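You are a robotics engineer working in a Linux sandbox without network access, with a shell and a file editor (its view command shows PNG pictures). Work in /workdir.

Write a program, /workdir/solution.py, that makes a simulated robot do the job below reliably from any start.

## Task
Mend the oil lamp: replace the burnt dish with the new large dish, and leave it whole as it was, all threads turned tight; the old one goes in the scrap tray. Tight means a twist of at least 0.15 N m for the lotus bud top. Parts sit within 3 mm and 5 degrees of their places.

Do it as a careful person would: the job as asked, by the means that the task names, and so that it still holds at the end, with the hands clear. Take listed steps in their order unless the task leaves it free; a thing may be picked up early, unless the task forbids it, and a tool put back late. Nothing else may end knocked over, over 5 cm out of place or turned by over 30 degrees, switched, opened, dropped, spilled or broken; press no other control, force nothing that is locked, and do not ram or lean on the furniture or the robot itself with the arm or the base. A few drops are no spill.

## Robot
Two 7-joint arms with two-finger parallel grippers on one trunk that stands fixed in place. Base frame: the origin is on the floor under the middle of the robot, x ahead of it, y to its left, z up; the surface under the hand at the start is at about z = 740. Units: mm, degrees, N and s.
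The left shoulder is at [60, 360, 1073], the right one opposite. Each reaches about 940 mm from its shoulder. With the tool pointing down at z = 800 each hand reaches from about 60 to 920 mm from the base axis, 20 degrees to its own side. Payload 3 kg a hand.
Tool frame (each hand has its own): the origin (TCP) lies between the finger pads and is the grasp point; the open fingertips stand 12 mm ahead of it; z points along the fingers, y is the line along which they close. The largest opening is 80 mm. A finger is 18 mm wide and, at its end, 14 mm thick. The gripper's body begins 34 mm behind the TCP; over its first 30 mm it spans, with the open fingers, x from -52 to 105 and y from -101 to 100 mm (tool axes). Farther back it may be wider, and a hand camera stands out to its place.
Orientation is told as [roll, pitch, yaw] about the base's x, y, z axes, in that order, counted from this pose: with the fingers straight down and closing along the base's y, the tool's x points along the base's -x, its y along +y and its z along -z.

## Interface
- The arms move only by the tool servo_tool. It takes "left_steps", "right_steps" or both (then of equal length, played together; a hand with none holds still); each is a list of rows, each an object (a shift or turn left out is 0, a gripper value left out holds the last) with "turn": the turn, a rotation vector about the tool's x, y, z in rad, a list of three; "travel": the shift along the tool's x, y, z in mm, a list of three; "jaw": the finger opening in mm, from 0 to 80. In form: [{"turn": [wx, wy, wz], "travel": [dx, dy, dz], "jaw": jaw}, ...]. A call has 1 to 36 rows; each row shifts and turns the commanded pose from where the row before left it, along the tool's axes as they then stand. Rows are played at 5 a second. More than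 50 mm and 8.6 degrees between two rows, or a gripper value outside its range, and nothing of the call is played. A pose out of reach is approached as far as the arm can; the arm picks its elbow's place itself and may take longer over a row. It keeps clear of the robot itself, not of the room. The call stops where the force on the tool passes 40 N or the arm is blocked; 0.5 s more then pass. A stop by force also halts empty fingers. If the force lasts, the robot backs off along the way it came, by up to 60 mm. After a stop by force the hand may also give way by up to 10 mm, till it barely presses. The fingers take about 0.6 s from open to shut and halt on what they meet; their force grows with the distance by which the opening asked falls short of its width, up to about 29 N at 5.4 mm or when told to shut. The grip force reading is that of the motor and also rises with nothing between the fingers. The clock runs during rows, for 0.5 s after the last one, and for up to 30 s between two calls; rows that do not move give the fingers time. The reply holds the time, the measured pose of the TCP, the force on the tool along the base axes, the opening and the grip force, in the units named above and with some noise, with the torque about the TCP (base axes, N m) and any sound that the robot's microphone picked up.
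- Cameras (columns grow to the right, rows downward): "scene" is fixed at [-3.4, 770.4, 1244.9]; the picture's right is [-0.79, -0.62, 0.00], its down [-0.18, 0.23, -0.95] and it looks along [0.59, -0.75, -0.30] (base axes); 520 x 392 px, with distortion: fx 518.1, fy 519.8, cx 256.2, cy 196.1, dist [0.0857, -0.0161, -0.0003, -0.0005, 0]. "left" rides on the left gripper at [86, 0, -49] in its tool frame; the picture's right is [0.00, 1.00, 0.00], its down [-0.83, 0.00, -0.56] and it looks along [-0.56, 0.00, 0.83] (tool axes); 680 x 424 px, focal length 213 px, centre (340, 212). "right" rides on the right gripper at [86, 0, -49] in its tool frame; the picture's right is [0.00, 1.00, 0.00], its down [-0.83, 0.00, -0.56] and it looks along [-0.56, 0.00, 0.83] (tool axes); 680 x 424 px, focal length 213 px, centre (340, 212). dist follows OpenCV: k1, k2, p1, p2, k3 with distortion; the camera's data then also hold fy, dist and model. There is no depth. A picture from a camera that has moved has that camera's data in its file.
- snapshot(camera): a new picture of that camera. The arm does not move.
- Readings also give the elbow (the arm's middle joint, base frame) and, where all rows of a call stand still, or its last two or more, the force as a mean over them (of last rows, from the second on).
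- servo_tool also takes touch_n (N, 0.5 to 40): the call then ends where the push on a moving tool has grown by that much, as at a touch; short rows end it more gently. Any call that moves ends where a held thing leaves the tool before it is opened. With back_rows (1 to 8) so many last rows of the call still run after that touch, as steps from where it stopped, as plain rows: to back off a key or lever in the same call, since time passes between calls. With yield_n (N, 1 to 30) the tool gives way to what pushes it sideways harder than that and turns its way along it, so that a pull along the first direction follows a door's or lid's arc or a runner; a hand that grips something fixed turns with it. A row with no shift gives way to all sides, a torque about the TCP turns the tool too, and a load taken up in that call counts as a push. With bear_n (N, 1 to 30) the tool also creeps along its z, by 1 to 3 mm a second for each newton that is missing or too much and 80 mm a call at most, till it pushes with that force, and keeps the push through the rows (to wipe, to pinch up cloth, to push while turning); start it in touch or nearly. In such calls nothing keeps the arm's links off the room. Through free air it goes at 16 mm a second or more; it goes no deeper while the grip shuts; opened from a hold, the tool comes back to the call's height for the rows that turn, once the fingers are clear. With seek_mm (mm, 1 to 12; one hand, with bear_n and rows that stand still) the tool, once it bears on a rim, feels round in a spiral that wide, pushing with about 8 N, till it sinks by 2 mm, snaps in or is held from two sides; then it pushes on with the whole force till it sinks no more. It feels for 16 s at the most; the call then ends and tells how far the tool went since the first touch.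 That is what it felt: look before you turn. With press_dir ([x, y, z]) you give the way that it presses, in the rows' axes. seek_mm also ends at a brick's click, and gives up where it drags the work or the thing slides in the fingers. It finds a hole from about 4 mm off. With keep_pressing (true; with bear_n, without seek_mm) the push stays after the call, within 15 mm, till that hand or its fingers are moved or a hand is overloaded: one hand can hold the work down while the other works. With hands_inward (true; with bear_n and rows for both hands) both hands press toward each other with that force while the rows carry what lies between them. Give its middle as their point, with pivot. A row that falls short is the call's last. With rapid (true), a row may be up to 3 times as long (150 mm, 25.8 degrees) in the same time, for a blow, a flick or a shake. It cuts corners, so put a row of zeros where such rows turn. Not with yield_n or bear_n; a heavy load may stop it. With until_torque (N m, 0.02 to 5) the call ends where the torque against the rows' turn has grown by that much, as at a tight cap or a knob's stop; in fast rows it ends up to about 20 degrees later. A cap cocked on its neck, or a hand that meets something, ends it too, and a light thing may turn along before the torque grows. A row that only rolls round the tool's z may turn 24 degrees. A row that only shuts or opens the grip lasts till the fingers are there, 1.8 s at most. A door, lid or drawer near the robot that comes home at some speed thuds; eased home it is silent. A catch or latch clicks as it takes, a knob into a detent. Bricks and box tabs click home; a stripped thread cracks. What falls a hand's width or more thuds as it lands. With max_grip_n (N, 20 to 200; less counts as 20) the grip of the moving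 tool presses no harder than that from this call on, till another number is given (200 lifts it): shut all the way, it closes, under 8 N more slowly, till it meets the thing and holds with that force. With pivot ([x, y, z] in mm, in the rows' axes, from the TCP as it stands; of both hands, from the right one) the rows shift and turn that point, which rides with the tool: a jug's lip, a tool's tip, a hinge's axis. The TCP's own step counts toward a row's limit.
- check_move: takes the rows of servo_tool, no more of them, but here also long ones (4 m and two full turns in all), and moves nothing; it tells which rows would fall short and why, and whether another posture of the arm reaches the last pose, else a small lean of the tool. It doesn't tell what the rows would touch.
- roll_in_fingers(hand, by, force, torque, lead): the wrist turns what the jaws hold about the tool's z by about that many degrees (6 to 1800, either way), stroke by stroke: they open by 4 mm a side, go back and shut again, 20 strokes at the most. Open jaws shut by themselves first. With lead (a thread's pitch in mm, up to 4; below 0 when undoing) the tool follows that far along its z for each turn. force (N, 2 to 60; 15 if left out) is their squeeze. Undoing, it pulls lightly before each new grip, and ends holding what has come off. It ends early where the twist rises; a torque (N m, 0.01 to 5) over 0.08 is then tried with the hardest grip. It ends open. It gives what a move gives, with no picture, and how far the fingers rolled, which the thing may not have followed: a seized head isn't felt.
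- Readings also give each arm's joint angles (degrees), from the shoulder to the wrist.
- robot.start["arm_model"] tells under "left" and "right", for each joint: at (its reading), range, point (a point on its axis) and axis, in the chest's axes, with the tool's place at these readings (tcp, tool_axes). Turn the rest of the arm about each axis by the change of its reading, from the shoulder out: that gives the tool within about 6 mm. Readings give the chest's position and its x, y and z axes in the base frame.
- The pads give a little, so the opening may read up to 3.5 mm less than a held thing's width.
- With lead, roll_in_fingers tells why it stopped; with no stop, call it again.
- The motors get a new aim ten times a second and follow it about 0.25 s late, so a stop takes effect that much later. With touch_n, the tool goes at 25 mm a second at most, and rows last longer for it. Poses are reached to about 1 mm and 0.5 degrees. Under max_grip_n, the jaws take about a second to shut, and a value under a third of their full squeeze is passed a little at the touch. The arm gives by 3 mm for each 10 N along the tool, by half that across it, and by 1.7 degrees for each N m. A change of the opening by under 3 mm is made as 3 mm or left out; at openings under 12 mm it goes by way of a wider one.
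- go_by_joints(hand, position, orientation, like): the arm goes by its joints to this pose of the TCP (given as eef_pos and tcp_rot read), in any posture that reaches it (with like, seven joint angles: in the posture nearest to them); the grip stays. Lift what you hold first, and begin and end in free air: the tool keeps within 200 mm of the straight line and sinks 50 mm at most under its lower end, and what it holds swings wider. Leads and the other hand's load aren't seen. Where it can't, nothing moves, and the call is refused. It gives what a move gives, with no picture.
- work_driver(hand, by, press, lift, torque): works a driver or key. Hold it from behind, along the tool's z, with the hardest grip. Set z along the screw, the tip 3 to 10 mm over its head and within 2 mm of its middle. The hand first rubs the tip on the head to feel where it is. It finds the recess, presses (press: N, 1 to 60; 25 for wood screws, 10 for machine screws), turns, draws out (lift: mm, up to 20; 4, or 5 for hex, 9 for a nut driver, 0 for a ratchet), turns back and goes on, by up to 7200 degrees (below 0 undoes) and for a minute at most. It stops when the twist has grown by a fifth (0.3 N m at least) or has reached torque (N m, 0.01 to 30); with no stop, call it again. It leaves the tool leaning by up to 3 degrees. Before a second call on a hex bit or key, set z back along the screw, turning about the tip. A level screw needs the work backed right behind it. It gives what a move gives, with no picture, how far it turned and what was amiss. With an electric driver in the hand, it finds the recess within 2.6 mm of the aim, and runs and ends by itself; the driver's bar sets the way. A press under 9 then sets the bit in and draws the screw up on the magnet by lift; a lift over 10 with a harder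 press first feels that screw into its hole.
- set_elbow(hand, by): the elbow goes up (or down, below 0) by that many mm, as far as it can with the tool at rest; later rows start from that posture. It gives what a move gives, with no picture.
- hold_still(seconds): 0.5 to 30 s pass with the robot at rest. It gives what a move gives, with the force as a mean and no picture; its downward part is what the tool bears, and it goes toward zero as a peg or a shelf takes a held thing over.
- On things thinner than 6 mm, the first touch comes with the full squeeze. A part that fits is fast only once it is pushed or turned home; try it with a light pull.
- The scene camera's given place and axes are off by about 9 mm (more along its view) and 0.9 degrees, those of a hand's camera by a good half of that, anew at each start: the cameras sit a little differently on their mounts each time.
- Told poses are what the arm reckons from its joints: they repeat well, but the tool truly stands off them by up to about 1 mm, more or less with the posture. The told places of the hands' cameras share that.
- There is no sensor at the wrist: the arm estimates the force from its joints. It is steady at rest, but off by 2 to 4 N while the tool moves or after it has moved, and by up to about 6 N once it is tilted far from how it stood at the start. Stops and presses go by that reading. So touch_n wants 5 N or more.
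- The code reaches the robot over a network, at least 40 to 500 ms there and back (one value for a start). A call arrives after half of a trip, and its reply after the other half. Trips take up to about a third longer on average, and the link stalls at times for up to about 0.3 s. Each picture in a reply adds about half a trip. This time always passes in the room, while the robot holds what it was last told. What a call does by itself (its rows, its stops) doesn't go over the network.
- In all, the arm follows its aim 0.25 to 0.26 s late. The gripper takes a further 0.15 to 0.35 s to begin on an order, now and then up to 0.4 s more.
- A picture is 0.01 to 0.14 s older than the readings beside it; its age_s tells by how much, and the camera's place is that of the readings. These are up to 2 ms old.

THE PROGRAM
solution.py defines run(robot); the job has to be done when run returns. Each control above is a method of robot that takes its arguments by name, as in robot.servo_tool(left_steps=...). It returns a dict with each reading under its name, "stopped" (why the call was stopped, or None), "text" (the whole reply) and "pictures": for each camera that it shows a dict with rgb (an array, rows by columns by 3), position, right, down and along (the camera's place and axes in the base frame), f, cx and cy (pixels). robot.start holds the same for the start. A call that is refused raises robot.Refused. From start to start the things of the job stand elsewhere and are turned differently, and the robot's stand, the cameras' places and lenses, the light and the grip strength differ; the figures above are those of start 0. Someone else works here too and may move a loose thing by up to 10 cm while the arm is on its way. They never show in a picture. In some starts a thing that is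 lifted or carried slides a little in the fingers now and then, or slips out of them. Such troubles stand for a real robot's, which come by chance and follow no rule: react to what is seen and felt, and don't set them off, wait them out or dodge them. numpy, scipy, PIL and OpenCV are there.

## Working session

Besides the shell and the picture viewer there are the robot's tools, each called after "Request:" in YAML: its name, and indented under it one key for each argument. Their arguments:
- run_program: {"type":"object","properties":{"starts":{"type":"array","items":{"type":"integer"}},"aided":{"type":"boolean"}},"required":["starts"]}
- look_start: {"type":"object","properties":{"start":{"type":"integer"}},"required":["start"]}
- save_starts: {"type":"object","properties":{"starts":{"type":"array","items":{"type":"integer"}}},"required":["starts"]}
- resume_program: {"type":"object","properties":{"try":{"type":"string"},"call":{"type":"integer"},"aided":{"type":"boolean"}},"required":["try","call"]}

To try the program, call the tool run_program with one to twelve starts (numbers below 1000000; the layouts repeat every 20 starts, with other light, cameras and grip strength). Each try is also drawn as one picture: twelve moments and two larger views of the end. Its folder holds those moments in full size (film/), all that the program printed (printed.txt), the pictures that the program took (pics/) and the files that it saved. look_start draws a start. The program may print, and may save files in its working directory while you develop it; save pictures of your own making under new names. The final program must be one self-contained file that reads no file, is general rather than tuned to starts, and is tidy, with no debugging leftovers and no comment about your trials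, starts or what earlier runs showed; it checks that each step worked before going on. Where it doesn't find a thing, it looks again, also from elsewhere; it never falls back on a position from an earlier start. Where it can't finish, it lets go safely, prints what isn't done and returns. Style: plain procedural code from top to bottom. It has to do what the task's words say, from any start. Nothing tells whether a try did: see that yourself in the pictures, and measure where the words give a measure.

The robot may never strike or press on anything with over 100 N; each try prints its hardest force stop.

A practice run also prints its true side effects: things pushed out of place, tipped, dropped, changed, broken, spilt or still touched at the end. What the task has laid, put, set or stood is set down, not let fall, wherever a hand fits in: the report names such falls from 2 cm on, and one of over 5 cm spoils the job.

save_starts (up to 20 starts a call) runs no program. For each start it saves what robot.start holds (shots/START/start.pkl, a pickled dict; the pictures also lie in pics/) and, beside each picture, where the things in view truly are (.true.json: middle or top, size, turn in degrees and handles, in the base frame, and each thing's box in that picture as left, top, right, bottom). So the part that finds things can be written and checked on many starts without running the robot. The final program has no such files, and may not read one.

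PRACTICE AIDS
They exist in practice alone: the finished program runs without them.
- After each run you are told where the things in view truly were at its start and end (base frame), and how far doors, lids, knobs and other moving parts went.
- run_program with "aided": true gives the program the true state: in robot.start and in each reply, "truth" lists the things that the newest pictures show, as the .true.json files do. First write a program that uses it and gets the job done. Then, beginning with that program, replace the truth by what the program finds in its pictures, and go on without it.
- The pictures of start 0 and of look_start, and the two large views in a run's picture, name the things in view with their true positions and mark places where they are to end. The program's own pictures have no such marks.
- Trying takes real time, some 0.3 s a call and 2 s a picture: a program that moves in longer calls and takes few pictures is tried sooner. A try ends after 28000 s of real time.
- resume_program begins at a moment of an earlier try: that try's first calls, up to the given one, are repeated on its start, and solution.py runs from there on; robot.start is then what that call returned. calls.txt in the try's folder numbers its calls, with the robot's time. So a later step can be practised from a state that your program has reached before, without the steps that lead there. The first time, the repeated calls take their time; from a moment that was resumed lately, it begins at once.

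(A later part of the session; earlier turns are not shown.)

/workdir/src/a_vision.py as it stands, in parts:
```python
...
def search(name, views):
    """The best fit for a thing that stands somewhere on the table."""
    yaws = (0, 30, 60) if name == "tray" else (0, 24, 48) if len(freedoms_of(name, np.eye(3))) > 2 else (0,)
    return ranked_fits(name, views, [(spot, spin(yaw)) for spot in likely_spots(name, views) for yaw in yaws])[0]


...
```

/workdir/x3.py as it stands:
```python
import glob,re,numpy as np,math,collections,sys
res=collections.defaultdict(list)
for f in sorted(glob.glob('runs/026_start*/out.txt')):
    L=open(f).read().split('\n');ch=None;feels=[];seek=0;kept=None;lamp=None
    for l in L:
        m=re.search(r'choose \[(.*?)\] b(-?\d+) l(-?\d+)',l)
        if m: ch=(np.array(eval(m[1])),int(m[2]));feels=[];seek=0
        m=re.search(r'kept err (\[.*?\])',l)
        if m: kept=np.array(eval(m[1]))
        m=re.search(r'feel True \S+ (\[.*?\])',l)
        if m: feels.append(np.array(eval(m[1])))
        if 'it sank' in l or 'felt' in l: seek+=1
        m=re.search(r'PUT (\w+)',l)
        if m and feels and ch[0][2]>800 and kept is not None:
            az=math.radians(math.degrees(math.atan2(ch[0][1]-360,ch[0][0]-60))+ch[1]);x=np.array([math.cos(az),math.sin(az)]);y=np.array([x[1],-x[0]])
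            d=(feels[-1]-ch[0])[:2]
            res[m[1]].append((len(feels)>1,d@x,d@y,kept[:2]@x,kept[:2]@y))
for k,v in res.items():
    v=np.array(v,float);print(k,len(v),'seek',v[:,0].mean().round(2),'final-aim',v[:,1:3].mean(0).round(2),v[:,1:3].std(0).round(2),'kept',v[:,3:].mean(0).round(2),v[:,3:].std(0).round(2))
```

Request:
run_program:
  starts: [146,147,148,149,150,151,152,153,154,155]
  aided: true

```text
start 146: the program ran to its end; ended at 578 s after 320 calls; force stops 0; side effects: none; picture: runs/029_start146/film.png
truly, at the start (base frame, mm): oil lamp foot middle [425.0, 102.0, 830.0], turned 124.0 degrees; lamp stem middle [425.0, 102.0, 793.0], turned 124.0 degrees; large dish middle [562.0, -186.0, 754.0], turned 85.0 degrees; lamp spool middle [425.0, 102.0, 850.0], turned 124.0 degrees; small dish middle [429.0, 104.0, 877.0], turned 124.0 degrees; red enamel bead middle [425.0, 102.0, 900.0], turned 124.0 degrees; lotus bud top middle [425.0, 102.0, 929.0], turned 124.0 degrees; burnt dish middle [430.0, 105.0, 823.0], turned 124.0 degrees; scrap top [371.0, -200.0, 744.0], turned -90.0 degrees; scrap tray middle [371.0, -200.0, 755.0], turned -90.0 degrees; red gift box right lid wing middle [569.0, 442.0, 741.0], turned to 0.0 degrees (shut 90.0, open 0.0)
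truly, at the end (base frame, mm): oil lamp foot middle [426.0, 102.0, 830.0], turned 124.0 degrees; lamp stem middle [425.0, 103.0, 793.0], turned 124.0 degrees; large dish middle [430.0, 105.0, 823.0], turned 124.0 degrees; lamp spool middle [426.0, 103.0, 850.0], turned 124.0 degrees; small dish middle [429.0, 105.0, 877.0], turned 125.0 degrees; red enamel bead middle [426.0, 103.0, 900.0], turned 125.0 degrees; lotus bud top middle [426.0, 102.0, 929.0], turned -90.0 degrees; burnt dish middle [380.0, -200.0, 758.0], turned 106.0 degrees; scrap top [371.0, -200.0, 744.0], turned -90.0 degrees; scrap tray middle [371.0, -200.0, 755.0], turned -90.0 degrees; oil lamp leaflet middle [770.0, 50.0, 873.0], turned -92.0 degrees
truly, parts that move: red gift box right lid wing turns from 90 (shut) to 0 (open) degrees: 0 at the start, 0 to 0 on the way, 0 at the end; red gift box right back ear turns from 90 (shut) to 0 (open) degrees: 0 at the start, 0 to 0 on the way, 0 at the end; red gift box right inner wall turns from 90 (shut) to 0 (open) degrees: 0 at the start, 0 to 0 on the way, 0 at the end; red gift box right wall top turns from 90 (shut) to 0 (open) degrees: 0 at the start, 0 to 0 on the way, 0 at the end; red gift box right outer wall turns from 90 (shut) to 0 (open) degrees: -0 at the start, -0 to -0 on the way, -0 at the end; red gift box back wall turns from 90 (shut) to 0 (open) degrees: -0 at the start, -0 to -0 on the way, -0 at the end; red gift box right front ear turns from 90 (shut) to 0 (open) degrees: -0 at the start, -0 to -0 on the way, -0 at the end; red gift box lid turns from 90 (shut) to 0 (open) degrees: -0 at the start, -0 to -0 on the way, -0 at the end
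Mishap: the large dish does not go down the rod
The top is tight; it bore a twist of 0.21 N m

start 147: the program ran to its end; ended at 785 s after 383 calls; force stops 0; side effects: none; picture: runs/029_start147/film.png
truly, at the start (base frame, mm): oil lamp foot middle [576.0, 184.0, 830.0], turned 79.0 degrees; lamp stem middle [576.0, 184.0, 793.0], turned 79.0 degrees; large dish middle [579.0, 28.0, 754.0], turned 98.0 degrees; lamp spool middle [576.0, 184.0, 850.0], turned 79.0 degrees; small dish middle [580.0, 183.0, 877.0], turned 79.0 degrees; red enamel bead middle [576.0, 184.0, 900.0], turned 79.0 degrees; lotus bud top middle [576.0, 184.0, 929.0], turned 79.0 degrees; burnt dish middle [582.0, 183.0, 823.0], turned 79.0 degrees; scrap top [371.0, -100.0, 744.0], turned -90.0 degrees; red gift box right lid wing middle [569.0, 542.0, 741.0], turned to 0.0 degrees (shut 90.0, open 0.0); red gift box right back ear middle [485.0, 531.0, 741.0], turned to 0.0 degrees (shut 90.0, open 0.0); red gift box right inner wall middle [404.0, 458.0, 741.0], turned to 0.0 degrees (shut 90.0, open 0.0); red gift box right wall top middle [404.0, 490.0, 741.0], turned to 0.0 degrees (shut 90.0, open 0.0); red gift box right outer wall middle [404.0, 522.0, 741.0], turned to -0.0 degrees (shut 90.0, open 0.0); oil lamp leaflet middle [805.0, 119.0, 873.0], turned -89.0 degrees; red gift box lid middle [568.0, 650.0, 741.0], turned to -0.0 degrees (shut 90.0, open 0.0)
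truly, at the end (base frame, mm): oil lamp foot middle [576.0, 180.0, 830.0], turned 76.0 degrees; lamp stem middle [576.0, 180.0, 793.0], turned 76.0 degrees; large dish middle [570.0, 177.0, 823.0], turned -69.0 degrees; lamp spool middle [576.0, 179.0, 850.0], turned 78.0 degrees; small dish middle [580.0, 178.0, 877.0], turned 75.0 degrees; red enamel bead middle [576.0, 180.0, 900.0], turned 114.0 degrees; lotus bud top middle [576.0, 180.0, 929.0], turned -124.0 degrees; burnt dish middle [375.0, -105.0, 758.0], turned 50.0 degrees; scrap top [371.0, -100.0, 744.0], turned -90.0 degrees; scrap tray middle [371.0, -100.0, 755.0], turned -90.0 degrees
truly, parts that move: red gift box right lid wing turns from 90 (shut) to 0 (open) degrees: 0 at the start, 0 to 0 on the way, 0 at the end; red gift box right back ear turns from 90 (shut) to 0 (open) degrees: 0 at the start, 0 to 0 on the way, 0 at the end; red gift box right inner wall turns from 90 (shut) to 0 (open) degrees: 0 at the start, 0 to 0 on the way, 0 at the end; red gift box right wall top turns from 90 (shut) to 0 (open) degrees: 0 at the start, 0 to 0 on the way, 0 at the end; red gift box right outer wall turns from 90 (shut) to 0 (open) degrees: -0 at the start, -0 to -0 on the way, -0 at the end; red gift box lid turns from 90 (shut) to 0 (open) degrees: -0 at the start, -0 to -0 on the way, -0 at the end; red gift box back wall turns from 90 (shut) to 0 (open) degrees: -0 at the start, -0 to -0 on the way, -0 at the end; red gift box right front ear turns from 90 (shut) to 0 (open) degrees: -0 at the start, -0 to -0 on the way, -0 at the end
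Mishap: the large dish does not go down the rod
Mishap: the fingers missed the large dish
Mishap: the bead does not go down the rod
The top is tight; it bore a twist of 0.20 N m

start 148: the program ran to its end; ended at 490 s after 289 calls; force stops 0; side effects: none; picture: runs/029_start148/film.png
truly, at the start (base frame, mm): oil lamp foot middle [447.0, 199.0, 830.0], turned 106.0 degrees; lamp stem middle [447.0, 199.0, 793.0], turned 106.0 degrees; large dish middle [614.0, -61.0, 754.0], turned 103.0 degrees; lamp spool middle [447.0, 199.0, 850.0], turned 106.0 degrees; small dish middle [451.0, 200.0, 877.0], turned 106.0 degrees; red enamel bead middle [447.0, 199.0, 900.0], turned 106.0 degrees; lotus bud top middle [447.0, 199.0, 929.0], turned 106.0 degrees; burnt dish middle [453.0, 201.0, 823.0], turned 106.0 degrees; scrap top [421.0, -50.0, 744.0], turned -90.0 degrees; red gift box right inner wall middle [453.0, 509.0, 741.0], turned to 0.0 degrees (shut 90.0, open 0.0); red gift box right wall top middle [453.0, 540.0, 741.0], turned to 0.0 degrees (shut 90.0, open 0.0); scrap tray middle [421.0, -50.0, 755.0], turned -90.0 degrees; red gift box right outer wall middle [453.0, 573.0, 741.0], turned to -0.0 degrees (shut 90.0, open 0.0); red gift box right front ear middle [372.0, 582.0, 741.0], turned to -0.0 degrees (shut 90.0, open 0.0); red gift box right back ear middle [535.0, 582.0, 741.0], turned to 0.0 degrees (shut 90.0, open 0.0)
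truly, at the end (base frame, mm): oil lamp foot middle [447.0, 198.0, 830.0], turned 105.0 degrees; lamp stem middle [447.0, 198.0, 793.0], turned 105.0 degrees; large dish middle [453.0, 199.0, 823.0], turned 105.0 degrees; lamp spool middle [447.0, 198.0, 850.0], turned 122.0 degrees; small dish middle [451.0, 200.0, 877.0], turned 105.0 degrees; red enamel bead middle [447.0, 199.0, 900.0], turned 112.0 degrees; lotus bud top middle [447.0, 198.0, 929.0], turned -118.0 degrees; burnt dish middle [425.0, -50.0, 758.0], turned 90.0 degrees; scrap top [421.0, -50.0, 744.0], turned -90.0 degrees; scrap tray middle [421.0, -50.0, 755.0], turned -90.0 degrees; oil lamp leaflet middle [838.0, 98.0, 873.0], turned -97.0 degrees
truly, parts that move: red gift box right inner wall turns from 90 (shut) to 0 (open) degrees: 0 at the start, 0 to 0 on the way, 0 at the end; red gift box right wall top turns from 90 (shut) to 0 (open) degrees: 0 at the start, 0 to 0 on the way, 0 at the end; red gift box right outer wall turns from 90 (shut) to 0 (open) degrees: -0 at the start, -0 to -0 on the way, -0 at the end; red gift box right front ear turns from 90 (shut) to 0 (open) degrees: -0 at the start, -0 to -0 on the way, -0 at the end; red gift box right back ear turns from 90 (shut) to 0 (open) degrees: 0 at the start, 0 to 0 on the way, 0 at the end; red gift box right lid wing turns from 90 (shut) to 0 (open) degrees: 0 at the start, 0 to 0 on the way, 0 at the end; red gift box lid turns from 90 (shut) to 0 (open) degrees: -0 at the start, -0 to -0 on the way, -0 at the end
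The top is tight; it bore a twist of 0.22 N m

start 149: the program ran to its end; ended at 590 s after 342 calls; force stops 0; side effects: none; picture: runs/029_start149/film.png
truly, at the start (base frame, mm): oil lamp foot middle [376.0, 163.0, 830.0], turned 120.0 degrees; lamp stem middle [376.0, 163.0, 793.0], turned 120.0 degrees; large dish middle [590.0, -114.0, 754.0], turned 89.0 degrees; lamp spool middle [375.0, 163.0, 850.0], turned 120.0 degrees; small dish middle [379.0, 165.0, 877.0], turned 120.0 degrees; red enamel bead middle [376.0, 163.0, 900.0], turned 120.0 degrees; lotus bud top middle [376.0, 163.0, 929.0], turned 120.0 degrees; burnt dish middle [381.0, 166.0, 823.0], turned 120.0 degrees; scrap top [397.0, -163.0, 744.0], turned 110.0 degrees; red gift box right lid wing middle [569.0, 492.0, 741.0], turned to 0.0 degrees (shut 90.0, open 0.0); red gift box right back ear middle [485.0, 481.0, 741.0], turned to 0.0 degrees (shut 90.0, open 0.0); red gift box right inner wall middle [404.0, 408.0, 741.0], turned to 0.0 degrees (shut 90.0, open 0.0); red gift box right wall top middle [404.0, 440.0, 741.0], turned to 0.0 degrees (shut 90.0, open 0.0); red gift box right outer wall middle [404.0, 472.0, 741.0], turned to -0.0 degrees (shut 90.0, open 0.0); oil lamp leaflet middle [761.0, -5.0, 873.0], turned -89.0 degrees; scrap tray middle [397.0, -163.0, 755.0], turned 110.0 degrees
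truly, at the end (base frame, mm): oil lamp foot middle [374.0, 165.0, 830.0], turned 116.0 degrees; lamp stem middle [374.0, 165.0, 793.0], turned 116.0 degrees; large dish middle [379.0, 167.0, 823.0], turned 113.0 degrees; lamp spool middle [374.0, 164.0, 850.0], turned 114.0 degrees; small dish middle [378.0, 167.0, 877.0], turned 113.0 degrees; red enamel bead middle [374.0, 164.0, 900.0], turned 137.0 degrees; lotus bud top middle [374.0, 165.0, 929.0], turned -161.0 degrees; burnt dish middle [407.0, -158.0, 758.0], turned 122.0 degrees; scrap top [397.0, -163.0, 744.0], turned 110.0 degrees; scrap tray middle [397.0, -163.0, 755.0], turned 110.0 degrees; oil lamp leaflet middle [761.0, -5.0, 873.0], turned -89.0 degrees
truly, parts that move: red gift box right lid wing turns from 90 (shut) to 0 (open) degrees: 0 at the start, 0 to 0 on the way, 0 at the end; red gift box right back ear turns from 90 (shut) to 0 (open) degrees: 0 at the start, 0 to 0 on the way, 0 at the end; red gift box right inner wall turns from 90 (shut) to 0 (open) degrees: 0 at the start, 0 to 0 on the way, 0 at the end; red gift box right wall top turns from 90 (shut) to 0 (open) degrees: 0 at the start, 0 to 0 on the way, 0 at the end; red gift box right outer wall turns from 90 (shut) to 0 (open) degrees: -0 at the start, -0 to -0 on the way, -0 at the end; red gift box lid turns from 90 (shut) to 0 (open) degrees: -0 at the start, -0 to -0 on the way, -0 at the end; red gift box back wall turns from 90 (shut) to 0 (open) degrees: -0 at the start, -0 to -0 on the way, -0 at the end; red gift box right front ear turns from 90 (shut) to 0 (open) degrees: -0 at the start, -0 to -0 on the way, -0 at the end
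Mishap: stopped in row 4 (left hand): the held thing left the tool; the commanded pose is now the measured one
Mishap: the bead does not go down the rod
The top is tight; it bore a twist of 0.25 N m

start 150: the program ran to its end; ended at 526 s after 304 calls; force stops 0; side effects: none; picture: runs/029_start150/film.png
truly, at the start (base frame, mm): oil lamp foot middle [653.0, 255.0, 830.0], turned 96.0 degrees; lamp stem middle [653.0, 255.0, 793.0], turned 96.0 degrees; large dish middle [689.0, 18.0, 754.0], turned 95.0 degrees; lamp spool middle [653.0, 255.0, 850.0], turned 96.0 degrees; small dish middle [657.0, 255.0, 877.0], turned 96.0 degrees; red enamel bead middle [653.0, 255.0, 900.0], turned 96.0 degrees; lotus bud top middle [653.0, 255.0, 929.0], turned 96.0 degrees; burnt dish middle [659.0, 255.0, 823.0], turned 96.0 degrees; scrap top [476.0, -23.0, 744.0], turned -55.0 degrees; scrap tray middle [476.0, -23.0, 755.0], turned -55.0 degrees; red gift box right inner wall middle [503.0, 509.0, 741.0], turned to 0.0 degrees (shut 90.0, open 0.0); red gift box right wall top middle [503.0, 540.0, 741.0], turned to 0.0 degrees (shut 90.0, open 0.0)
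truly, at the end (base frame, mm): oil lamp foot middle [653.0, 255.0, 830.0], turned 96.0 degrees; lamp stem middle [653.0, 255.0, 793.0], turned 96.0 degrees; large dish middle [659.0, 255.0, 823.0], turned 95.0 degrees; lamp spool middle [653.0, 255.0, 850.0], turned 97.0 degrees; small dish middle [657.0, 255.0, 877.0], turned 96.0 degrees; red enamel bead middle [653.0, 255.0, 900.0], turned 95.0 degrees; lotus bud top middle [653.0, 255.0, 929.0], turned -140.0 degrees; burnt dish middle [479.0, -26.0, 758.0], turned 66.0 degrees; scrap top [476.0, -23.0, 744.0], turned -55.0 degrees; scrap tray middle [476.0, -23.0, 755.0], turned -55.0 degrees; oil lamp leaflet middle [899.0, 172.0, 873.0], turned -84.0 degrees
truly, parts that move: red gift box right inner wall turns from 90 (shut) to 0 (open) degrees: 0 at the start, 0 to 0 on the way, 0 at the end; red gift box right wall top turns from 90 (shut) to 0 (open) degrees: 0 at the start, 0 to 0 on the way, 0 at the end; red gift box right back ear turns from 90 (shut) to 0 (open) degrees: 0 at the start, 0 to 0 on the way, 0 at the end; red gift box right lid wing turns from 90 (shut) to 0 (open) degrees: 0 at the start, 0 to 0 on the way, 0 at the end; red gift box right outer wall turns from 90 (shut) to 0 (open) degrees: -0 at the start, -0 to -0 on the way, -0 at the end; red gift box right front ear turns from 90 (shut) to 0 (open) degrees: -0 at the start, -0 to -0 on the way, -0 at the end; red gift box tuck flap turns from 90 (shut) to 0 (open) degrees: -0 at the start, -0 to -0 on the way, -0 at the end; red gift box lid turns from 90 (shut) to 0 (open) degrees: -0 at the start, -0 to -0 on the way, -0 at the end
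Mishap: stopped in row 4 (left hand): the held thing left the tool; the commanded pose is now the measured one
The top is tight; it bore a twist of 0.23 N m

start 151: the program ran to its end; ended at 499 s after 296 calls; force stops 0; side effects: none; picture: runs/029_start151/film.png
truly, at the start (base frame, mm): oil lamp foot middle [486.0, 89.0, 830.0], turned 159.0 degrees; lamp stem middle [486.0, 89.0, 793.0], turned 159.0 degrees; large dish middle [665.0, -75.0, 754.0], turned 102.0 degrees; lamp spool middle [486.0, 89.0, 850.0], turned 159.0 degrees; small dish middle [487.0, 93.0, 877.0], turned 159.0 degrees; red enamel bead middle [486.0, 89.0, 900.0], turned 159.0 degrees; lotus bud top middle [486.0, 89.0, 929.0], turned 159.0 degrees; burnt dish middle [488.0, 95.0, 823.0], turned 159.0 degrees; scrap top [503.0, -168.0, 744.0], turned 98.0 degrees; red gift box right inner wall middle [503.0, 409.0, 741.0], turned to 0.0 degrees (shut 90.0, open 0.0); red gift box right wall top middle [503.0, 440.0, 741.0], turned to 0.0 degrees (shut 90.0, open 0.0); red gift box right outer wall middle [503.0, 473.0, 741.0], turned to -0.0 degrees (shut 90.0, open 0.0); scrap tray middle [503.0, -168.0, 755.0], turned 98.0 degrees; red gift box right back ear middle [585.0, 482.0, 741.0], turned to 0.0 degrees (shut 90.0, open 0.0); oil lamp leaflet middle [906.0, 9.0, 873.0], turned -84.0 degrees
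truly, at the end (base frame, mm): oil lamp foot middle [486.0, 88.0, 830.0], turned 159.0 degrees; lamp stem middle [486.0, 88.0, 793.0], turned 159.0 degrees; large dish middle [492.0, 87.0, 823.0], turned 86.0 degrees; lamp spool middle [486.0, 89.0, 850.0], turned 165.0 degrees; small dish middle [488.0, 92.0, 877.0], turned 158.0 degrees; red enamel bead middle [487.0, 89.0, 900.0], turned 158.0 degrees; lotus bud top middle [486.0, 88.0, 929.0], turned -65.0 degrees; burnt dish middle [509.0, -164.0, 758.0], turned 146.0 degrees; scrap top [503.0, -168.0, 744.0], turned 98.0 degrees; scrap tray middle [503.0, -168.0, 755.0], turned 98.0 degrees; oil lamp leaflet middle [906.0, 9.0, 873.0], turned -84.0 degrees
truly, parts that move: red gift box right inner wall turns from 90 (shut) to 0 (open) degrees: 0 at the start, 0 to 0 on the way, 0 at the end; red gift box right wall top turns from 90 (shut) to 0 (open) degrees: 0 at the start, 0 to 0 on the way, 0 at the end; red gift box right outer wall turns from 90 (shut) to 0 (open) degrees: -0 at the start, -0 to -0 on the way, -0 at the end; red gift box right back ear turns from 90 (shut) to 0 (open) degrees: 0 at the start, 0 to 0 on the way, 0 at the end; red gift box right front ear turns from 90 (shut) to 0 (open) degrees: -0 at the start, -0 to -0 on the way, -0 at the end; red gift box right lid wing turns from 90 (shut) to 0 (open) degrees: 0 at the start, 0 to 0 on the way, 0 at the end; red gift box back wall turns from 90 (shut) to 0 (open) degrees: -0 at the start, -0 to -0 on the way, -0 at the end; red gift box front wall turns from 90 (shut) to 0 (open) degrees: 0 at the start, 0 to 0 on the way, 0 at the end
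The top is tight; it bore a twist of 0.21 N m

start 152: the program ran to its end; ended at 532 s after 280 calls; force stops 0; side effects: none; picture: runs/029_start152/film.png
truly, at the start (base frame, mm): oil lamp foot middle [592.0, -35.0, 830.0], turned 83.0 degrees; lamp stem middle [592.0, -35.0, 793.0], turned 83.0 degrees; large dish middle [594.0, -152.0, 754.0], turned 92.0 degrees; lamp spool middle [592.0, -35.0, 850.0], turned 83.0 degrees; small dish middle [596.0, -35.0, 877.0], turned 83.0 degrees; red enamel bead middle [592.0, -35.0, 900.0], turned 83.0 degrees; lotus bud top middle [592.0, -35.0, 929.0], turned 83.0 degrees; burnt dish middle [598.0, -35.0, 823.0], turned 83.0 degrees; scrap top [371.0, -200.0, 744.0], turned -90.0 degrees; scrap tray middle [371.0, -200.0, 755.0], turned -90.0 degrees; oil lamp leaflet middle [796.0, -13.0, 873.0], turned -97.0 degrees
truly, at the end (base frame, mm): oil lamp foot middle [592.0, -34.0, 830.0], turned 83.0 degrees; lamp stem middle [592.0, -34.0, 793.0], turned 83.0 degrees; large dish middle [587.0, -37.0, 823.0], turned -61.0 degrees; lamp spool middle [592.0, -35.0, 850.0], turned 90.0 degrees; small dish middle [596.0, -35.0, 877.0], turned 83.0 degrees; red enamel bead middle [592.0, -34.0, 900.0], turned 83.0 degrees; lotus bud top middle [592.0, -34.0, 929.0], turned -149.0 degrees; burnt dish middle [380.0, -202.0, 758.0], turned 66.0 degrees; scrap top [371.0, -200.0, 744.0], turned -90.0 degrees; scrap tray middle [371.0, -200.0, 755.0], turned -90.0 degrees; oil lamp leaflet middle [796.0, -13.0, 873.0], turned -97.0 degrees
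truly, parts that move: red gift box right back ear turns from 90 (shut) to 0 (open) degrees: 0 at the start, 0 to 0 on the way, 0 at the end; red gift box right inner wall turns from 90 (shut) to 0 (open) degrees: 0 at the start, 0 to 0 on the way, 0 at the end; red gift box right lid wing turns from 90 (shut) to 0 (open) degrees: 0 at the start, 0 to 0 on the way, 0 at the end; red gift box right wall top turns from 90 (shut) to 0 (open) degrees: 0 at the start, 0 to 0 on the way, 0 at the end; red gift box right outer wall turns from 90 (shut) to 0 (open) degrees: -0 at the start, -0 to -0 on the way, -0 at the end; red gift box back wall turns from 90 (shut) to 0 (open) degrees: -0 at the start, -0 to -0 on the way, -0 at the end; red gift box right front ear turns from 90 (shut) to 0 (open) degrees: -0 at the start, -0 to -0 on the way, -0 at the end
The top is tight; it bore a twist of 0.18 N m

start 153: the program ran to its end; ended at 549 s after 286 calls; force stops 0; side effects: none; picture: runs/029_start153/film.png
truly, at the start (base frame, mm): oil lamp foot middle [384.0, 219.0, 830.0], turned 116.0 degrees; lamp stem middle [384.0, 219.0, 793.0], turned 116.0 degrees; large dish middle [553.0, 15.0, 754.0], turned 102.0 degrees; lamp spool middle [384.0, 219.0, 850.0], turned 116.0 degrees; small dish middle [388.0, 221.0, 877.0], turned 116.0 degrees; red enamel bead middle [384.0, 219.0, 900.0], turned 116.0 degrees; lotus bud top middle [384.0, 219.0, 929.0], turned 116.0 degrees; burnt dish middle [389.0, 221.0, 823.0], turned 116.0 degrees; scrap top [371.0, 0.0, 744.0], turned -90.0 degrees; red gift box right inner wall middle [404.0, 558.0, 741.0], turned to 0.0 degrees (shut 90.0, open 0.0); red gift box right wall top middle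 [404.0, 590.0, 741.0], turned to 0.0 degrees (shut 90.0, open 0.0); scrap tray middle [371.0, 0.0, 755.0], turned -90.0 degrees; red gift box right back ear middle [485.0, 631.0, 741.0], turned to 0.0 degrees (shut 90.0, open 0.0); red gift box right outer wall middle [404.0, 622.0, 741.0], turned to -0.0 degrees (shut 90.0, open 0.0); oil lamp leaflet middle [793.0, 126.0, 873.0], turned -95.0 degrees; red gift box right lid wing middle [569.0, 642.0, 741.0], turned to 0.0 degrees (shut 90.0, open 0.0)
truly, at the end (base frame, mm): oil lamp foot middle [384.0, 219.0, 830.0], turned 116.0 degrees; lamp stem middle [384.0, 219.0, 793.0], turned 115.0 degrees; large dish middle [389.0, 221.0, 823.0], turned 115.0 degrees; lamp spool middle [385.0, 218.0, 850.0], turned 123.0 degrees; small dish middle [388.0, 220.0, 877.0], turned 115.0 degrees; red enamel bead middle [385.0, 219.0, 900.0], turned 115.0 degrees; lotus bud top middle [384.0, 219.0, 929.0], turned -107.0 degrees; burnt dish middle [375.0, 2.0, 758.0], turned 122.0 degrees; scrap top [371.0, 0.0, 744.0], turned -90.0 degrees; scrap tray middle [371.0, 0.0, 755.0], turned -90.0 degrees; oil lamp leaflet middle [793.0, 126.0, 873.0], turned -95.0 degrees
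truly, parts that move: red gift box right inner wall turns from 90 (shut) to 0 (open) degrees: 0 at the start, 0 to 0 on the way, 0 at the end; red gift box right wall top turns from 90 (shut) to 0 (open) degrees: 0 at the start, 0 to 0 on the way, 0 at the end; red gift box right back ear turns from 90 (shut) to 0 (open) degrees: 0 at the start, 0 to 0 on the way, 0 at the end; red gift box right outer wall turns from 90 (shut) to 0 (open) degrees: -0 at the start, -0 to -0 on the way, -0 at the end; red gift box right lid wing turns from 90 (shut) to 0 (open) degrees: 0 at the start, 0 to 0 on the way, 0 at the end; red gift box right front ear turns from 90 (shut) to 0 (open) degrees: -0 at the start, -0 to -0 on the way, -0 at the end; red gift box back wall turns from 90 (shut) to 0 (open) degrees: -0 at the start, -0 to -0 on the way, -0 at the end; red gift box lid turns from 90 (shut) to 0 (open) degrees: -0 at the start, -0 to -0 on the way, -0 at the end
The top is tight; it bore a twist of 0.22 N m

start 154: the program ran to its end; ended at 592 s after 297 calls; force stops 0; side effects: none; picture: runs/029_start154/film.png
truly, at the start (base frame, mm): oil lamp foot middle [536.0, 123.0, 830.0], turned 89.0 degrees; lamp stem middle [536.0, 123.0, 793.0], turned 89.0 degrees; large dish middle [630.0, -58.0, 754.0], turned 109.0 degrees; lamp spool middle [536.0, 123.0, 850.0], turned 89.0 degrees; small dish middle [540.0, 123.0, 877.0], turned 89.0 degrees; red enamel bead middle [536.0, 123.0, 900.0], turned 89.0 degrees; lotus bud top middle [536.0, 123.0, 929.0], turned 89.0 degrees; burnt dish middle [542.0, 123.0, 823.0], turned 89.0 degrees; scrap top [421.0, -50.0, 744.0], turned -90.0 degrees; scrap tray middle [421.0, -50.0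, 755.0], turned -90.0 degrees; red gift box right inner wall middle [454.0, 508.0, 741.0], turned to 0.0 degrees (shut 90.0, open 0.0)
truly, at the end (base frame, mm): oil lamp foot middle [537.0, 122.0, 830.0], turned 89.0 degrees; lamp stem middle [537.0, 122.0, 793.0], turned 89.0 degrees; large dish middle [532.0, 119.0, 823.0], turned -56.0 degrees; lamp spool middle [537.0, 122.0, 850.0], turned 97.0 degrees; small dish middle [541.0, 122.0, 877.0], turned 88.0 degrees; red enamel bead middle [537.0, 122.0, 900.0], turned 104.0 degrees; lotus bud top middle [537.0, 122.0, 929.0], turned -138.0 degrees; burnt dish middle [426.0, -52.0, 758.0], turned 71.0 degrees; scrap top [421.0, -50.0, 744.0], turned -90.0 degrees; scrap tray middle [421.0, -50.0, 755.0], turned -90.0 degrees; oil lamp leaflet middle [847.0, 93.0, 873.0], turned -89.0 degrees
truly, parts that move: red gift box right inner wall turns from 90 (shut) to 0 (open) degrees: 0 at the start, 0 to 0 on the way, 0 at the end; red gift box right wall top turns from 90 (shut) to 0 (open) degrees: 0 at the start, 0 to 0 on the way, 0 at the end; red gift box right outer wall turns from 90 (shut) to 0 (open) degrees: -0 at the start, -0 to -0 on the way, -0 at the end; red gift box right back ear turns from 90 (shut) to 0 (open) degrees: 0 at the start, 0 to 0 on the way, 0 at the end; red gift box right front ear turns from 90 (shut) to 0 (open) degrees: -0 at the start, -0 to -0 on the way, -0 at the end; red gift box right lid wing turns from 90 (shut) to 0 (open) degrees: 0 at the start, 0 to 0 on the way, 0 at the end; red gift box tuck flap turns from 90 (shut) to 0 (open) degrees: -0 at the start, -0 to -0 on the way, -0 at the end; red gift box lid turns from 90 (shut) to 0 (open) degrees: -0 at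 the start, -0 to -0 on the way, -0 at the end
The top is tight; it bore a twist of 0.20 N m

start 155: the program ran to its end; ended at 490 s after 285 calls; force stops 0; side effects: none; picture: runs/029_start155/film.png
truly, at the start (base frame, mm): oil lamp foot middle [380.0, 130.0, 830.0], turned 100.0 degrees; lamp stem middle [381.0, 130.0, 793.0], turned 100.0 degrees; large dish middle [500.0, -182.0, 754.0], turned 92.0 degrees; lamp spool middle [381.0, 130.0, 850.0], turned 100.0 degrees; small dish middle [384.0, 131.0, 877.0], turned 100.0 degrees; red enamel bead middle [381.0, 130.0, 900.0], turned 100.0 degrees; lotus bud top middle [380.0, 130.0, 929.0], turned 100.0 degrees; burnt dish middle [386.0, 131.0, 823.0], turned 100.0 degrees; scrap top [564.0, 13.0, 744.0], turned 167.0 degrees; oil lamp leaflet middle [805.0, 5.0, 873.0], turned -88.0 degrees; scrap tray middle [564.0, 13.0, 755.0], turned 167.0 degrees
truly, at the end (base frame, mm): oil lamp foot middle [381.0, 132.0, 830.0], turned 102.0 degrees; lamp stem middle [381.0, 132.0, 793.0], turned 102.0 degrees; large dish middle [386.0, 133.0, 823.0], turned 99.0 degrees; lamp spool middle [380.0, 132.0, 850.0], turned 104.0 degrees; small dish middle [384.0, 134.0, 877.0], turned 100.0 degrees; red enamel bead middle [380.0, 133.0, 900.0], turned 100.0 degrees; lotus bud top middle [381.0, 132.0, 929.0], turned -126.0 degrees; burnt dish middle [570.0, 16.0, 758.0], turned 115.0 degrees; scrap top [564.0, 13.0, 744.0], turned 167.0 degrees; oil lamp leaflet middle [805.0, 5.0, 873.0], turned -88.0 degrees; scrap tray middle [564.0, 13.0, 755.0], turned 167.0 degrees
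truly, parts that move: red gift box right inner wall turns from 90 (shut) to 0 (open) degrees: 0 at the start, 0 to 0 on the way, 0 at the end; red gift box right back ear turns from 90 (shut) to 0 (open) degrees: 0 at the start, 0 to 0 on the way, 0 at the end; red gift box right wall top turns from 90 (shut) to 0 (open) degrees: 0 at the start, 0 to 0 on the way, 0 at the end; red gift box right lid wing turns from 90 (shut) to 0 (open) degrees: 0 at the start, 0 to 0 on the way, 0 at the end; red gift box right outer wall turns from 90 (shut) to 0 (open) degrees: -0 at the start, -0 to -0 on the way, -0 at the end; red gift box right front ear turns from 90 (shut) to 0 (open) degrees: -0 at the start, -0 to -0 on the way, -0 at the end; red gift box back wall turns from 90 (shut) to 0 (open) degrees: -0 at the start, -0 to -0 on the way, -0 at the end
The top is tight; it bore a twist of 0.21 N m
```

```bash
cd /workdir; for s in 146 147 149; do echo == $s; grep -B16 "put_on_rod RAISED the" runs/029_start$s/out.txt | grep -v "locate large\|feel False\|took\|locate bead" | sed 's/; the commanded.*//; s/stopped in row . (left hand): //' | cut -c1-170; done; cat lp.py; sed -i "s/026/029/; s/PUT (\\\\w+)/PUT (\\\\w+)/" x3.py; python x3.py
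```

```text
== 146
 236.0   feel True 740.0 [373.9, -201.7, 771.2] [2.4, 2.2, 0.1]
 239.5   locate burnt dish True s0.81 err [-0.8, 0.4, 0.0] yaw 0.2 tilt 0.0/0
 239.5 LAID burnt dish tray call 139
 239.5   choose [558.0, -186.4, 764.0] b289 l40 room 143
 249.9   choose [425.3, 102.8, 832.9] b100 l40 room 92
 259.0   hold  s0.74/0.75 fit err [-0.5, 0.3, 0.6] yaw -0.2 tilt 0.1/1 | kept err [-1.1, -0.9, 0.2] yaw -0.2 tilt 0.1/1 gap 23.0
 259.0   locate lamp True s0.56 err [-0.5, 2.0, 0.0] yaw 0.4 tilt 0.0/0
 264.9   feel True 824.9 [425.2, 102.1, 929.3] [-0.5, -2.2, -0.9]
 266.1   feel True 824.9 [425.5, 101.9, 929.3] [2.4, -2.6, -1.6]
 267.3   feel True 824.9 [425.5, 101.9, 929.1] [-0.3, -0.8, 1.2]
 268.6   feel True 824.9 [425.3, 101.8, 928.9] [-1.2, -0.2, 1.6]
 270.0   feel True 824.9 [425.2, 102.3, 928.6] [-0.4, 0.4, -1.0]
 270.0 put_on_rod RAISED the large dish does not go down the rod
== 147
 259.1   choose [570.5, 26.1, 764.0] b121 l40 room 188
 275.2   choose [575.0, 181.6, 833.8] b304 l40 room 95
 285.3   hold  s0.54/0.55 fit err [-0.5, -1.1, 2.8] yaw -1.4 tilt 0.0/4 | kept err [-0.6, -1.1, -0.7] yaw -1.4 tilt 0.0/4 gap 23.2
 285.3   locate lamp True s0.61 err [-1.9, -5.4, -0.0] yaw -0.7 tilt 0.0/0
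 285.3   choose [574.3, 178.0, 833.8] b305 l40 room 95
 288.6   hold  s0.57/0.56 fit err [-0.9, -0.9, 3.2] yaw -0.7 tilt 0.0/4 | kept err [-0.9, -1.0, -0.8] yaw -0.7 tilt 0.0/4 gap 23.2
 288.6   locate lamp True s0.64 err [-1.6, -5.7, -0.0] yaw -0.7 tilt 0.0/0
 294.5   feel True 825.8 [574.6, 177.3, 945.9] [0.7, -0.1, -0.8]
 313.2   feel True 825.8 [572.7, 176.8, 945.9] [0.5, -0.4, 1.4]
 331.4   feel True 825.8 [572.3, 174.0, 945.8] [-0.6, 0.7, 0.9]
 349.5   feel True 825.8 [573.7, 174.5, 945.2] [0.4, -0.3, 2.4]
 373.3   feel True 825.8 [576.0, 181.1, 878.9] [-0.6, 1.5, -0.6]
 373.3 put_on_rod RAISED the large dish does not go down the rod
--
 545.2   choose [419.1, 159.3, 754.5] b247 l0 room 182
 556.4   choose [573.7, 178.1, 905.3] b246 l-0 room 157
 559.5   hold  s0.55/0.67 fit err [-1.3, 0.0, -0.4] yaw 0.0 tilt 0.0/6 | kept err [-1.3, 0.0, -1.0] yaw 0.0 tilt 0.0/6 gap 27.4
 559.5   locate lamp True s0.55 err [-2.9, -1.2, -0.0] yaw -1.9 tilt 0.0/0
 559.5   choose [572.7, 181.4, 905.3] b246 l-0 room 157
 562.0   hold  s0.55/0.66 fit err [-1.9, 0.3, -0.6] yaw 0.0 tilt 0.0/6 | kept err [-1.9, 0.3, -1.2] yaw 0.0 tilt 0.0/6 gap 27.4
 562.0   locate lamp True s0.54 err [-2.9, -1.2, -0.0] yaw -2.1 tilt 0.0/0
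 566.4   feel True 897.3 [573.5, 181.6, 923.9] [0.6, 0.9, -0.2]
 568.0   feel True 897.3 [573.9, 181.8, 919.1] [1.4, 1.5, 2.5]
 569.5   feel True 897.3 [573.8, 181.6, 919.0] [0.8, 2.0, 1.7]
 571.1   feel True 897.3 [573.8, 181.6, 918.1] [0.6, 0.9, -1.0]
 572.7   feel True 897.3 [573.7, 181.9, 917.4] [0.9, 1.0, -0.4]
 572.7 put_on_rod RAISED the bead does not go down the rod
== 149
 366.2   sits True s0.59 err [-2.1, -1.2, 0.0] yaw 0.8 tilt 0.0/0 rel -2.4
 366.2 PUT small dish call 210
 366.2   choose [579.2, 100.0, 754.5] b240 l0 room 82
 376.7   choose [372.5, 165.1, 905.9] b247 l0 room 157
 379.7   hold  s0.49/0.69 fit err [-1.0, -0.8, -0.1] yaw 0.6 tilt 0.0/9 | kept err [-1.0, -0.8, -2.4] yaw 0.6 tilt 0.0/9 gap 26.9
 379.7   locate lamp True s0.71 err [-1.1, 0.9, -0.0] yaw -3.7 tilt 0.0/0
 383.1   feel True 897.9 [372.9, 164.5, 933.2] [-0.7, -0.5, 2.7]
 383.1   STOP it sank and bears again, or is held from two sides
 389.3   feel True 897.9 [371.6, 163.2, 918.6] [1.3, -0.8, -0.3]
 390.5   feel True 897.9 [371.6, 163.2, 918.4] [0.9, -0.1, 0.1]
 391.6   feel True 897.9 [371.6, 163.2, 918.4] [0.0, 0.0, 1.0]
 392.8   feel True 897.9 [371.7, 163.2, 918.4] [0.3, -0.3, 1.2]
 392.8 put_on_rod RAISED the bead does not go down the rod
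import pickle,numpy as np,sys
L=pickle.load(open(f'runs/{sys.argv[1]}/log.pkl','rb'));last=None;prev=0
for i,(n,kw,x) in enumerate(L):
    for t in x.get('truth') or []:
        if t['name']=='oil lamp foot':
            v=np.r_[t['centre'][:2],t['yaw']]
            if last is None or np.abs(v-last).max()>=2: print('calls',prev,i,v,t.get('tilt'));last=v
            prev=i
large 10 seek 0.6 final-aim [ 0.67 -0.06] [1.   0.61] kept [0.11 0.17] [0.87 0.7 ]
spool 10 seek 0.3 final-aim [ 0.12 -0.41] [1.09 0.42] kept [0.2  0.36] [0.97 0.64]
small 10 seek 0.5 final-aim [-0.13 -0.51] [1.07 0.37] kept [0.3 0.2] [0.85 0.75]
bead 10 seek 0.5 final-aim [ 0.28 -0.37] [0.72 0.69] kept [1.02 0.01] [0.83 0.54]
top 10 seek 0.5 final-aim [ 0.32 -0.35] [0.89 0.61] kept [0.66 0.13] [0.97 0.65]
```

```bash
cd /workdir; cat > x9.py <<'E'
import glob,re,numpy as np,collections
SE={'large':69,'spool':97,'small':123,'bead':151,'top':175}
H=collections.defaultdict(list)
for f in sorted(glob.glob('runs/0[12][0-9]_start*/out.txt')):
    feels=[];ch=None
    for l in open(f):
        m=re.search(r'choose \[(.*?)\] b(-?\d+) l(-?\d+)',l)
        if m: ch=np.array(eval(m[1]));feels=[]
        m=re.search(r'feel True (\S+) (\[.*?\])',l)
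        if m: feels.append((float(m[1])+8,np.array(eval(m[2]))))
        m=re.search(r'PUT (\w+)|RAISED the (\w+).* does not go down',l)
        if m and feels and feels[0][0]>800 and 'put_on_rod' in l or m and m[1] and feels and feels[0][0]>800:
            n=m[1] or m[2];b=[round(p[2]-s+740+SE[n]) for s,p in feels]
            H[n].append(b)
            if any(740+SE[n]+6<x<914 for x in b) and n!='top': print(f[5:17],n,b,'FAIL'*(not m[1]),[(p[:2]-ch[:2]).round(1).tolist() for s,p in feels][:3])
            feels=[]
print({k:len(v) for k,v in H.items()})
E
python x9.py
```

```text
016_start0/o large [906, 809]  [[0.3, -0.7], [1.0, -0.7]]
016_start0/o bead [920, 904, 889]  [[0.0, -0.3], [-1.4, -1.3], [-0.6, -0.6]]
016_start16/ spool [905, 837]  [[-0.1, 0.2], [-1.0, 1.4]]
016_start16/ small [920, 905, 863]  [[-0.4, -0.6], [-0.4, 0.0], [-1.7, 5.3]]
016_start16/ bead [921, 904, 890]  [[-0.1, -0.4], [-1.3, -0.6], [-1.4, 0.4]]
016_start3/o large [908, 812]  [[0.0, 0.0], [0.1, 0.0]]
017_start101 spool [920, 905, 837]  [[0.5, -0.3], [-0.1, -0.2], [-0.2, -0.5]]
017_start101 small [906, 905, 863]  [[0.2, -0.8], [-0.2, -0.8], [-0.1, -0.7]]
017_start102 small [921, 896, 884, 864]  [[1.0, -0.3], [0.6, -1.8], [0.4, -1.5]]
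017_start105 large [905, 809]  [[0.0, 0.0], [0.3, 0.5]]
017_start107 small [905, 863]  [[-0.2, -0.4], [-0.1, -0.2]]
020_start123 spool [857, 837]  [[-0.1, -1.6], [-0.1, -1.1]]
024_start130 spool [905, 905, 837]  [[-0.1, 0.1], [-0.3, -0.1], [-0.3, -0.5]]
024_start130 small [905, 863]  [[0.4, -0.6], [0.0, -0.6]]
024_start131 large [905, 809]  [[0.4, 0.2], [0.4, -0.2]]
025_start104 bead [921, 906, 906, 906, 906] FAIL [[0.7, 0.1], [-1.1, -1.4], [-1.1, -1.3]]
025_start132 spool [905, 905, 905, 904, 837]  [[-0.2, -0.1], [-0.3, 0.0], [-0.2, 0.0]]
025_start134 large [905, 809]  [[0.2, 0.5], [0.0, 0.8]]
025_start134 spool [920, 904, 837]  [[0.8, -0.3], [-0.4, -0.8], [-0.6, -1.1]]
026_start134 spool [905, 905, 905, 905, 837]  [[-0.4, -0.2], [-0.4, -0.3], [-0.3, -0.3]]
026_start134 small [905, 904, 863]  [[0.3, -0.5], [0.4, -0.8], [0.2, -0.8]]
026_start136 spool [905, 905, 905, 836]  [[-0.1, 0.3], [-0.1, 0.3], [-0.1, 0.1]]
026_start136 small [905, 863]  [[0.0, -0.9], [0.2, -0.9]]
026_start137 large [905, 809]  [[0.0, -0.3], [-0.4, -1.0]]
026_start137 small [905, 905, 863]  [[0.3, -0.9], [0.4, -0.9], [0.0, -1.0]]
026_start138 large [905, 809]  [[0.0, -0.7], [0.4, -1.3]]
027_start140 large [906, 905, 809]  [[0.8, -0.6], [0.7, -0.5], [0.5, 0.0]]
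027_start142 bead [905, 890]  [[-0.7, -0.9], [-0.5, -1.2]]
027_start145 large [905, 809]  [[0.4, -1.2], [0.8, -0.8]]
028_start104 spool [920, 850, 837]  [[0.1, -0.3], [-0.2, -1.0], [-0.1, -0.7]]
028_start104 small [922, 907, 865]  [[0.8, 0.1], [-1.8, 1.0], [-1.0, 0.7]]
028_start140 small [885, 863]  [[-0.4, 0.1], [-0.4, 0.0]]
029_start146 large [905, 905, 905, 905, 905] FAIL [[-0.1, -0.7], [0.2, -0.9], [0.2, -0.9]]
029_start147 large [921, 921, 921, 920, 854] FAIL [[0.3, -0.7], [-1.6, -1.2], [-2.0, -4.0]]
029_start147 bead [910, 905, 905, 904, 903] FAIL [[0.8, 0.2], [1.2, 0.4], [1.1, 0.2]]
029_start149 bead [918, 904, 904, 904, 904] FAIL [[0.4, -0.6], [-0.9, -1.9], [-0.9, -1.9]]
029_start150 large [835, 809]  [[-0.4, -0.6], [-0.3, -0.3]]
029_start150 small [905, 863]  [[0.2, -0.9], [0.1, -0.7]]
029_start151 large [826, 810]  [[-0.8, -1.2], [-0.9, -1.4]]
029_start152 large [905, 905, 809]  [[0.9, -0.9], [0.8, -0.9], [0.7, -1.6]]
029_start153 small [905, 863]  [[-0.2, -0.9], [-0.7, -0.8]]
029_start154 large [841, 809]  [[0.4, -0.1], [0.4, -0.2]]
029_start154 spool [905, 837]  [[0.3, -0.6], [0.7, -0.7]]
029_start154 small [906, 905, 863]  [[0.6, -0.7], [0.3, -0.7], [0.3, -0.3]]
029_start154 bead [905, 891]  [[0.3, 0.0], [0.5, -0.1]]
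{'large': 47, 'spool': 45, 'small': 46, 'bead': 45, 'top': 42}
```

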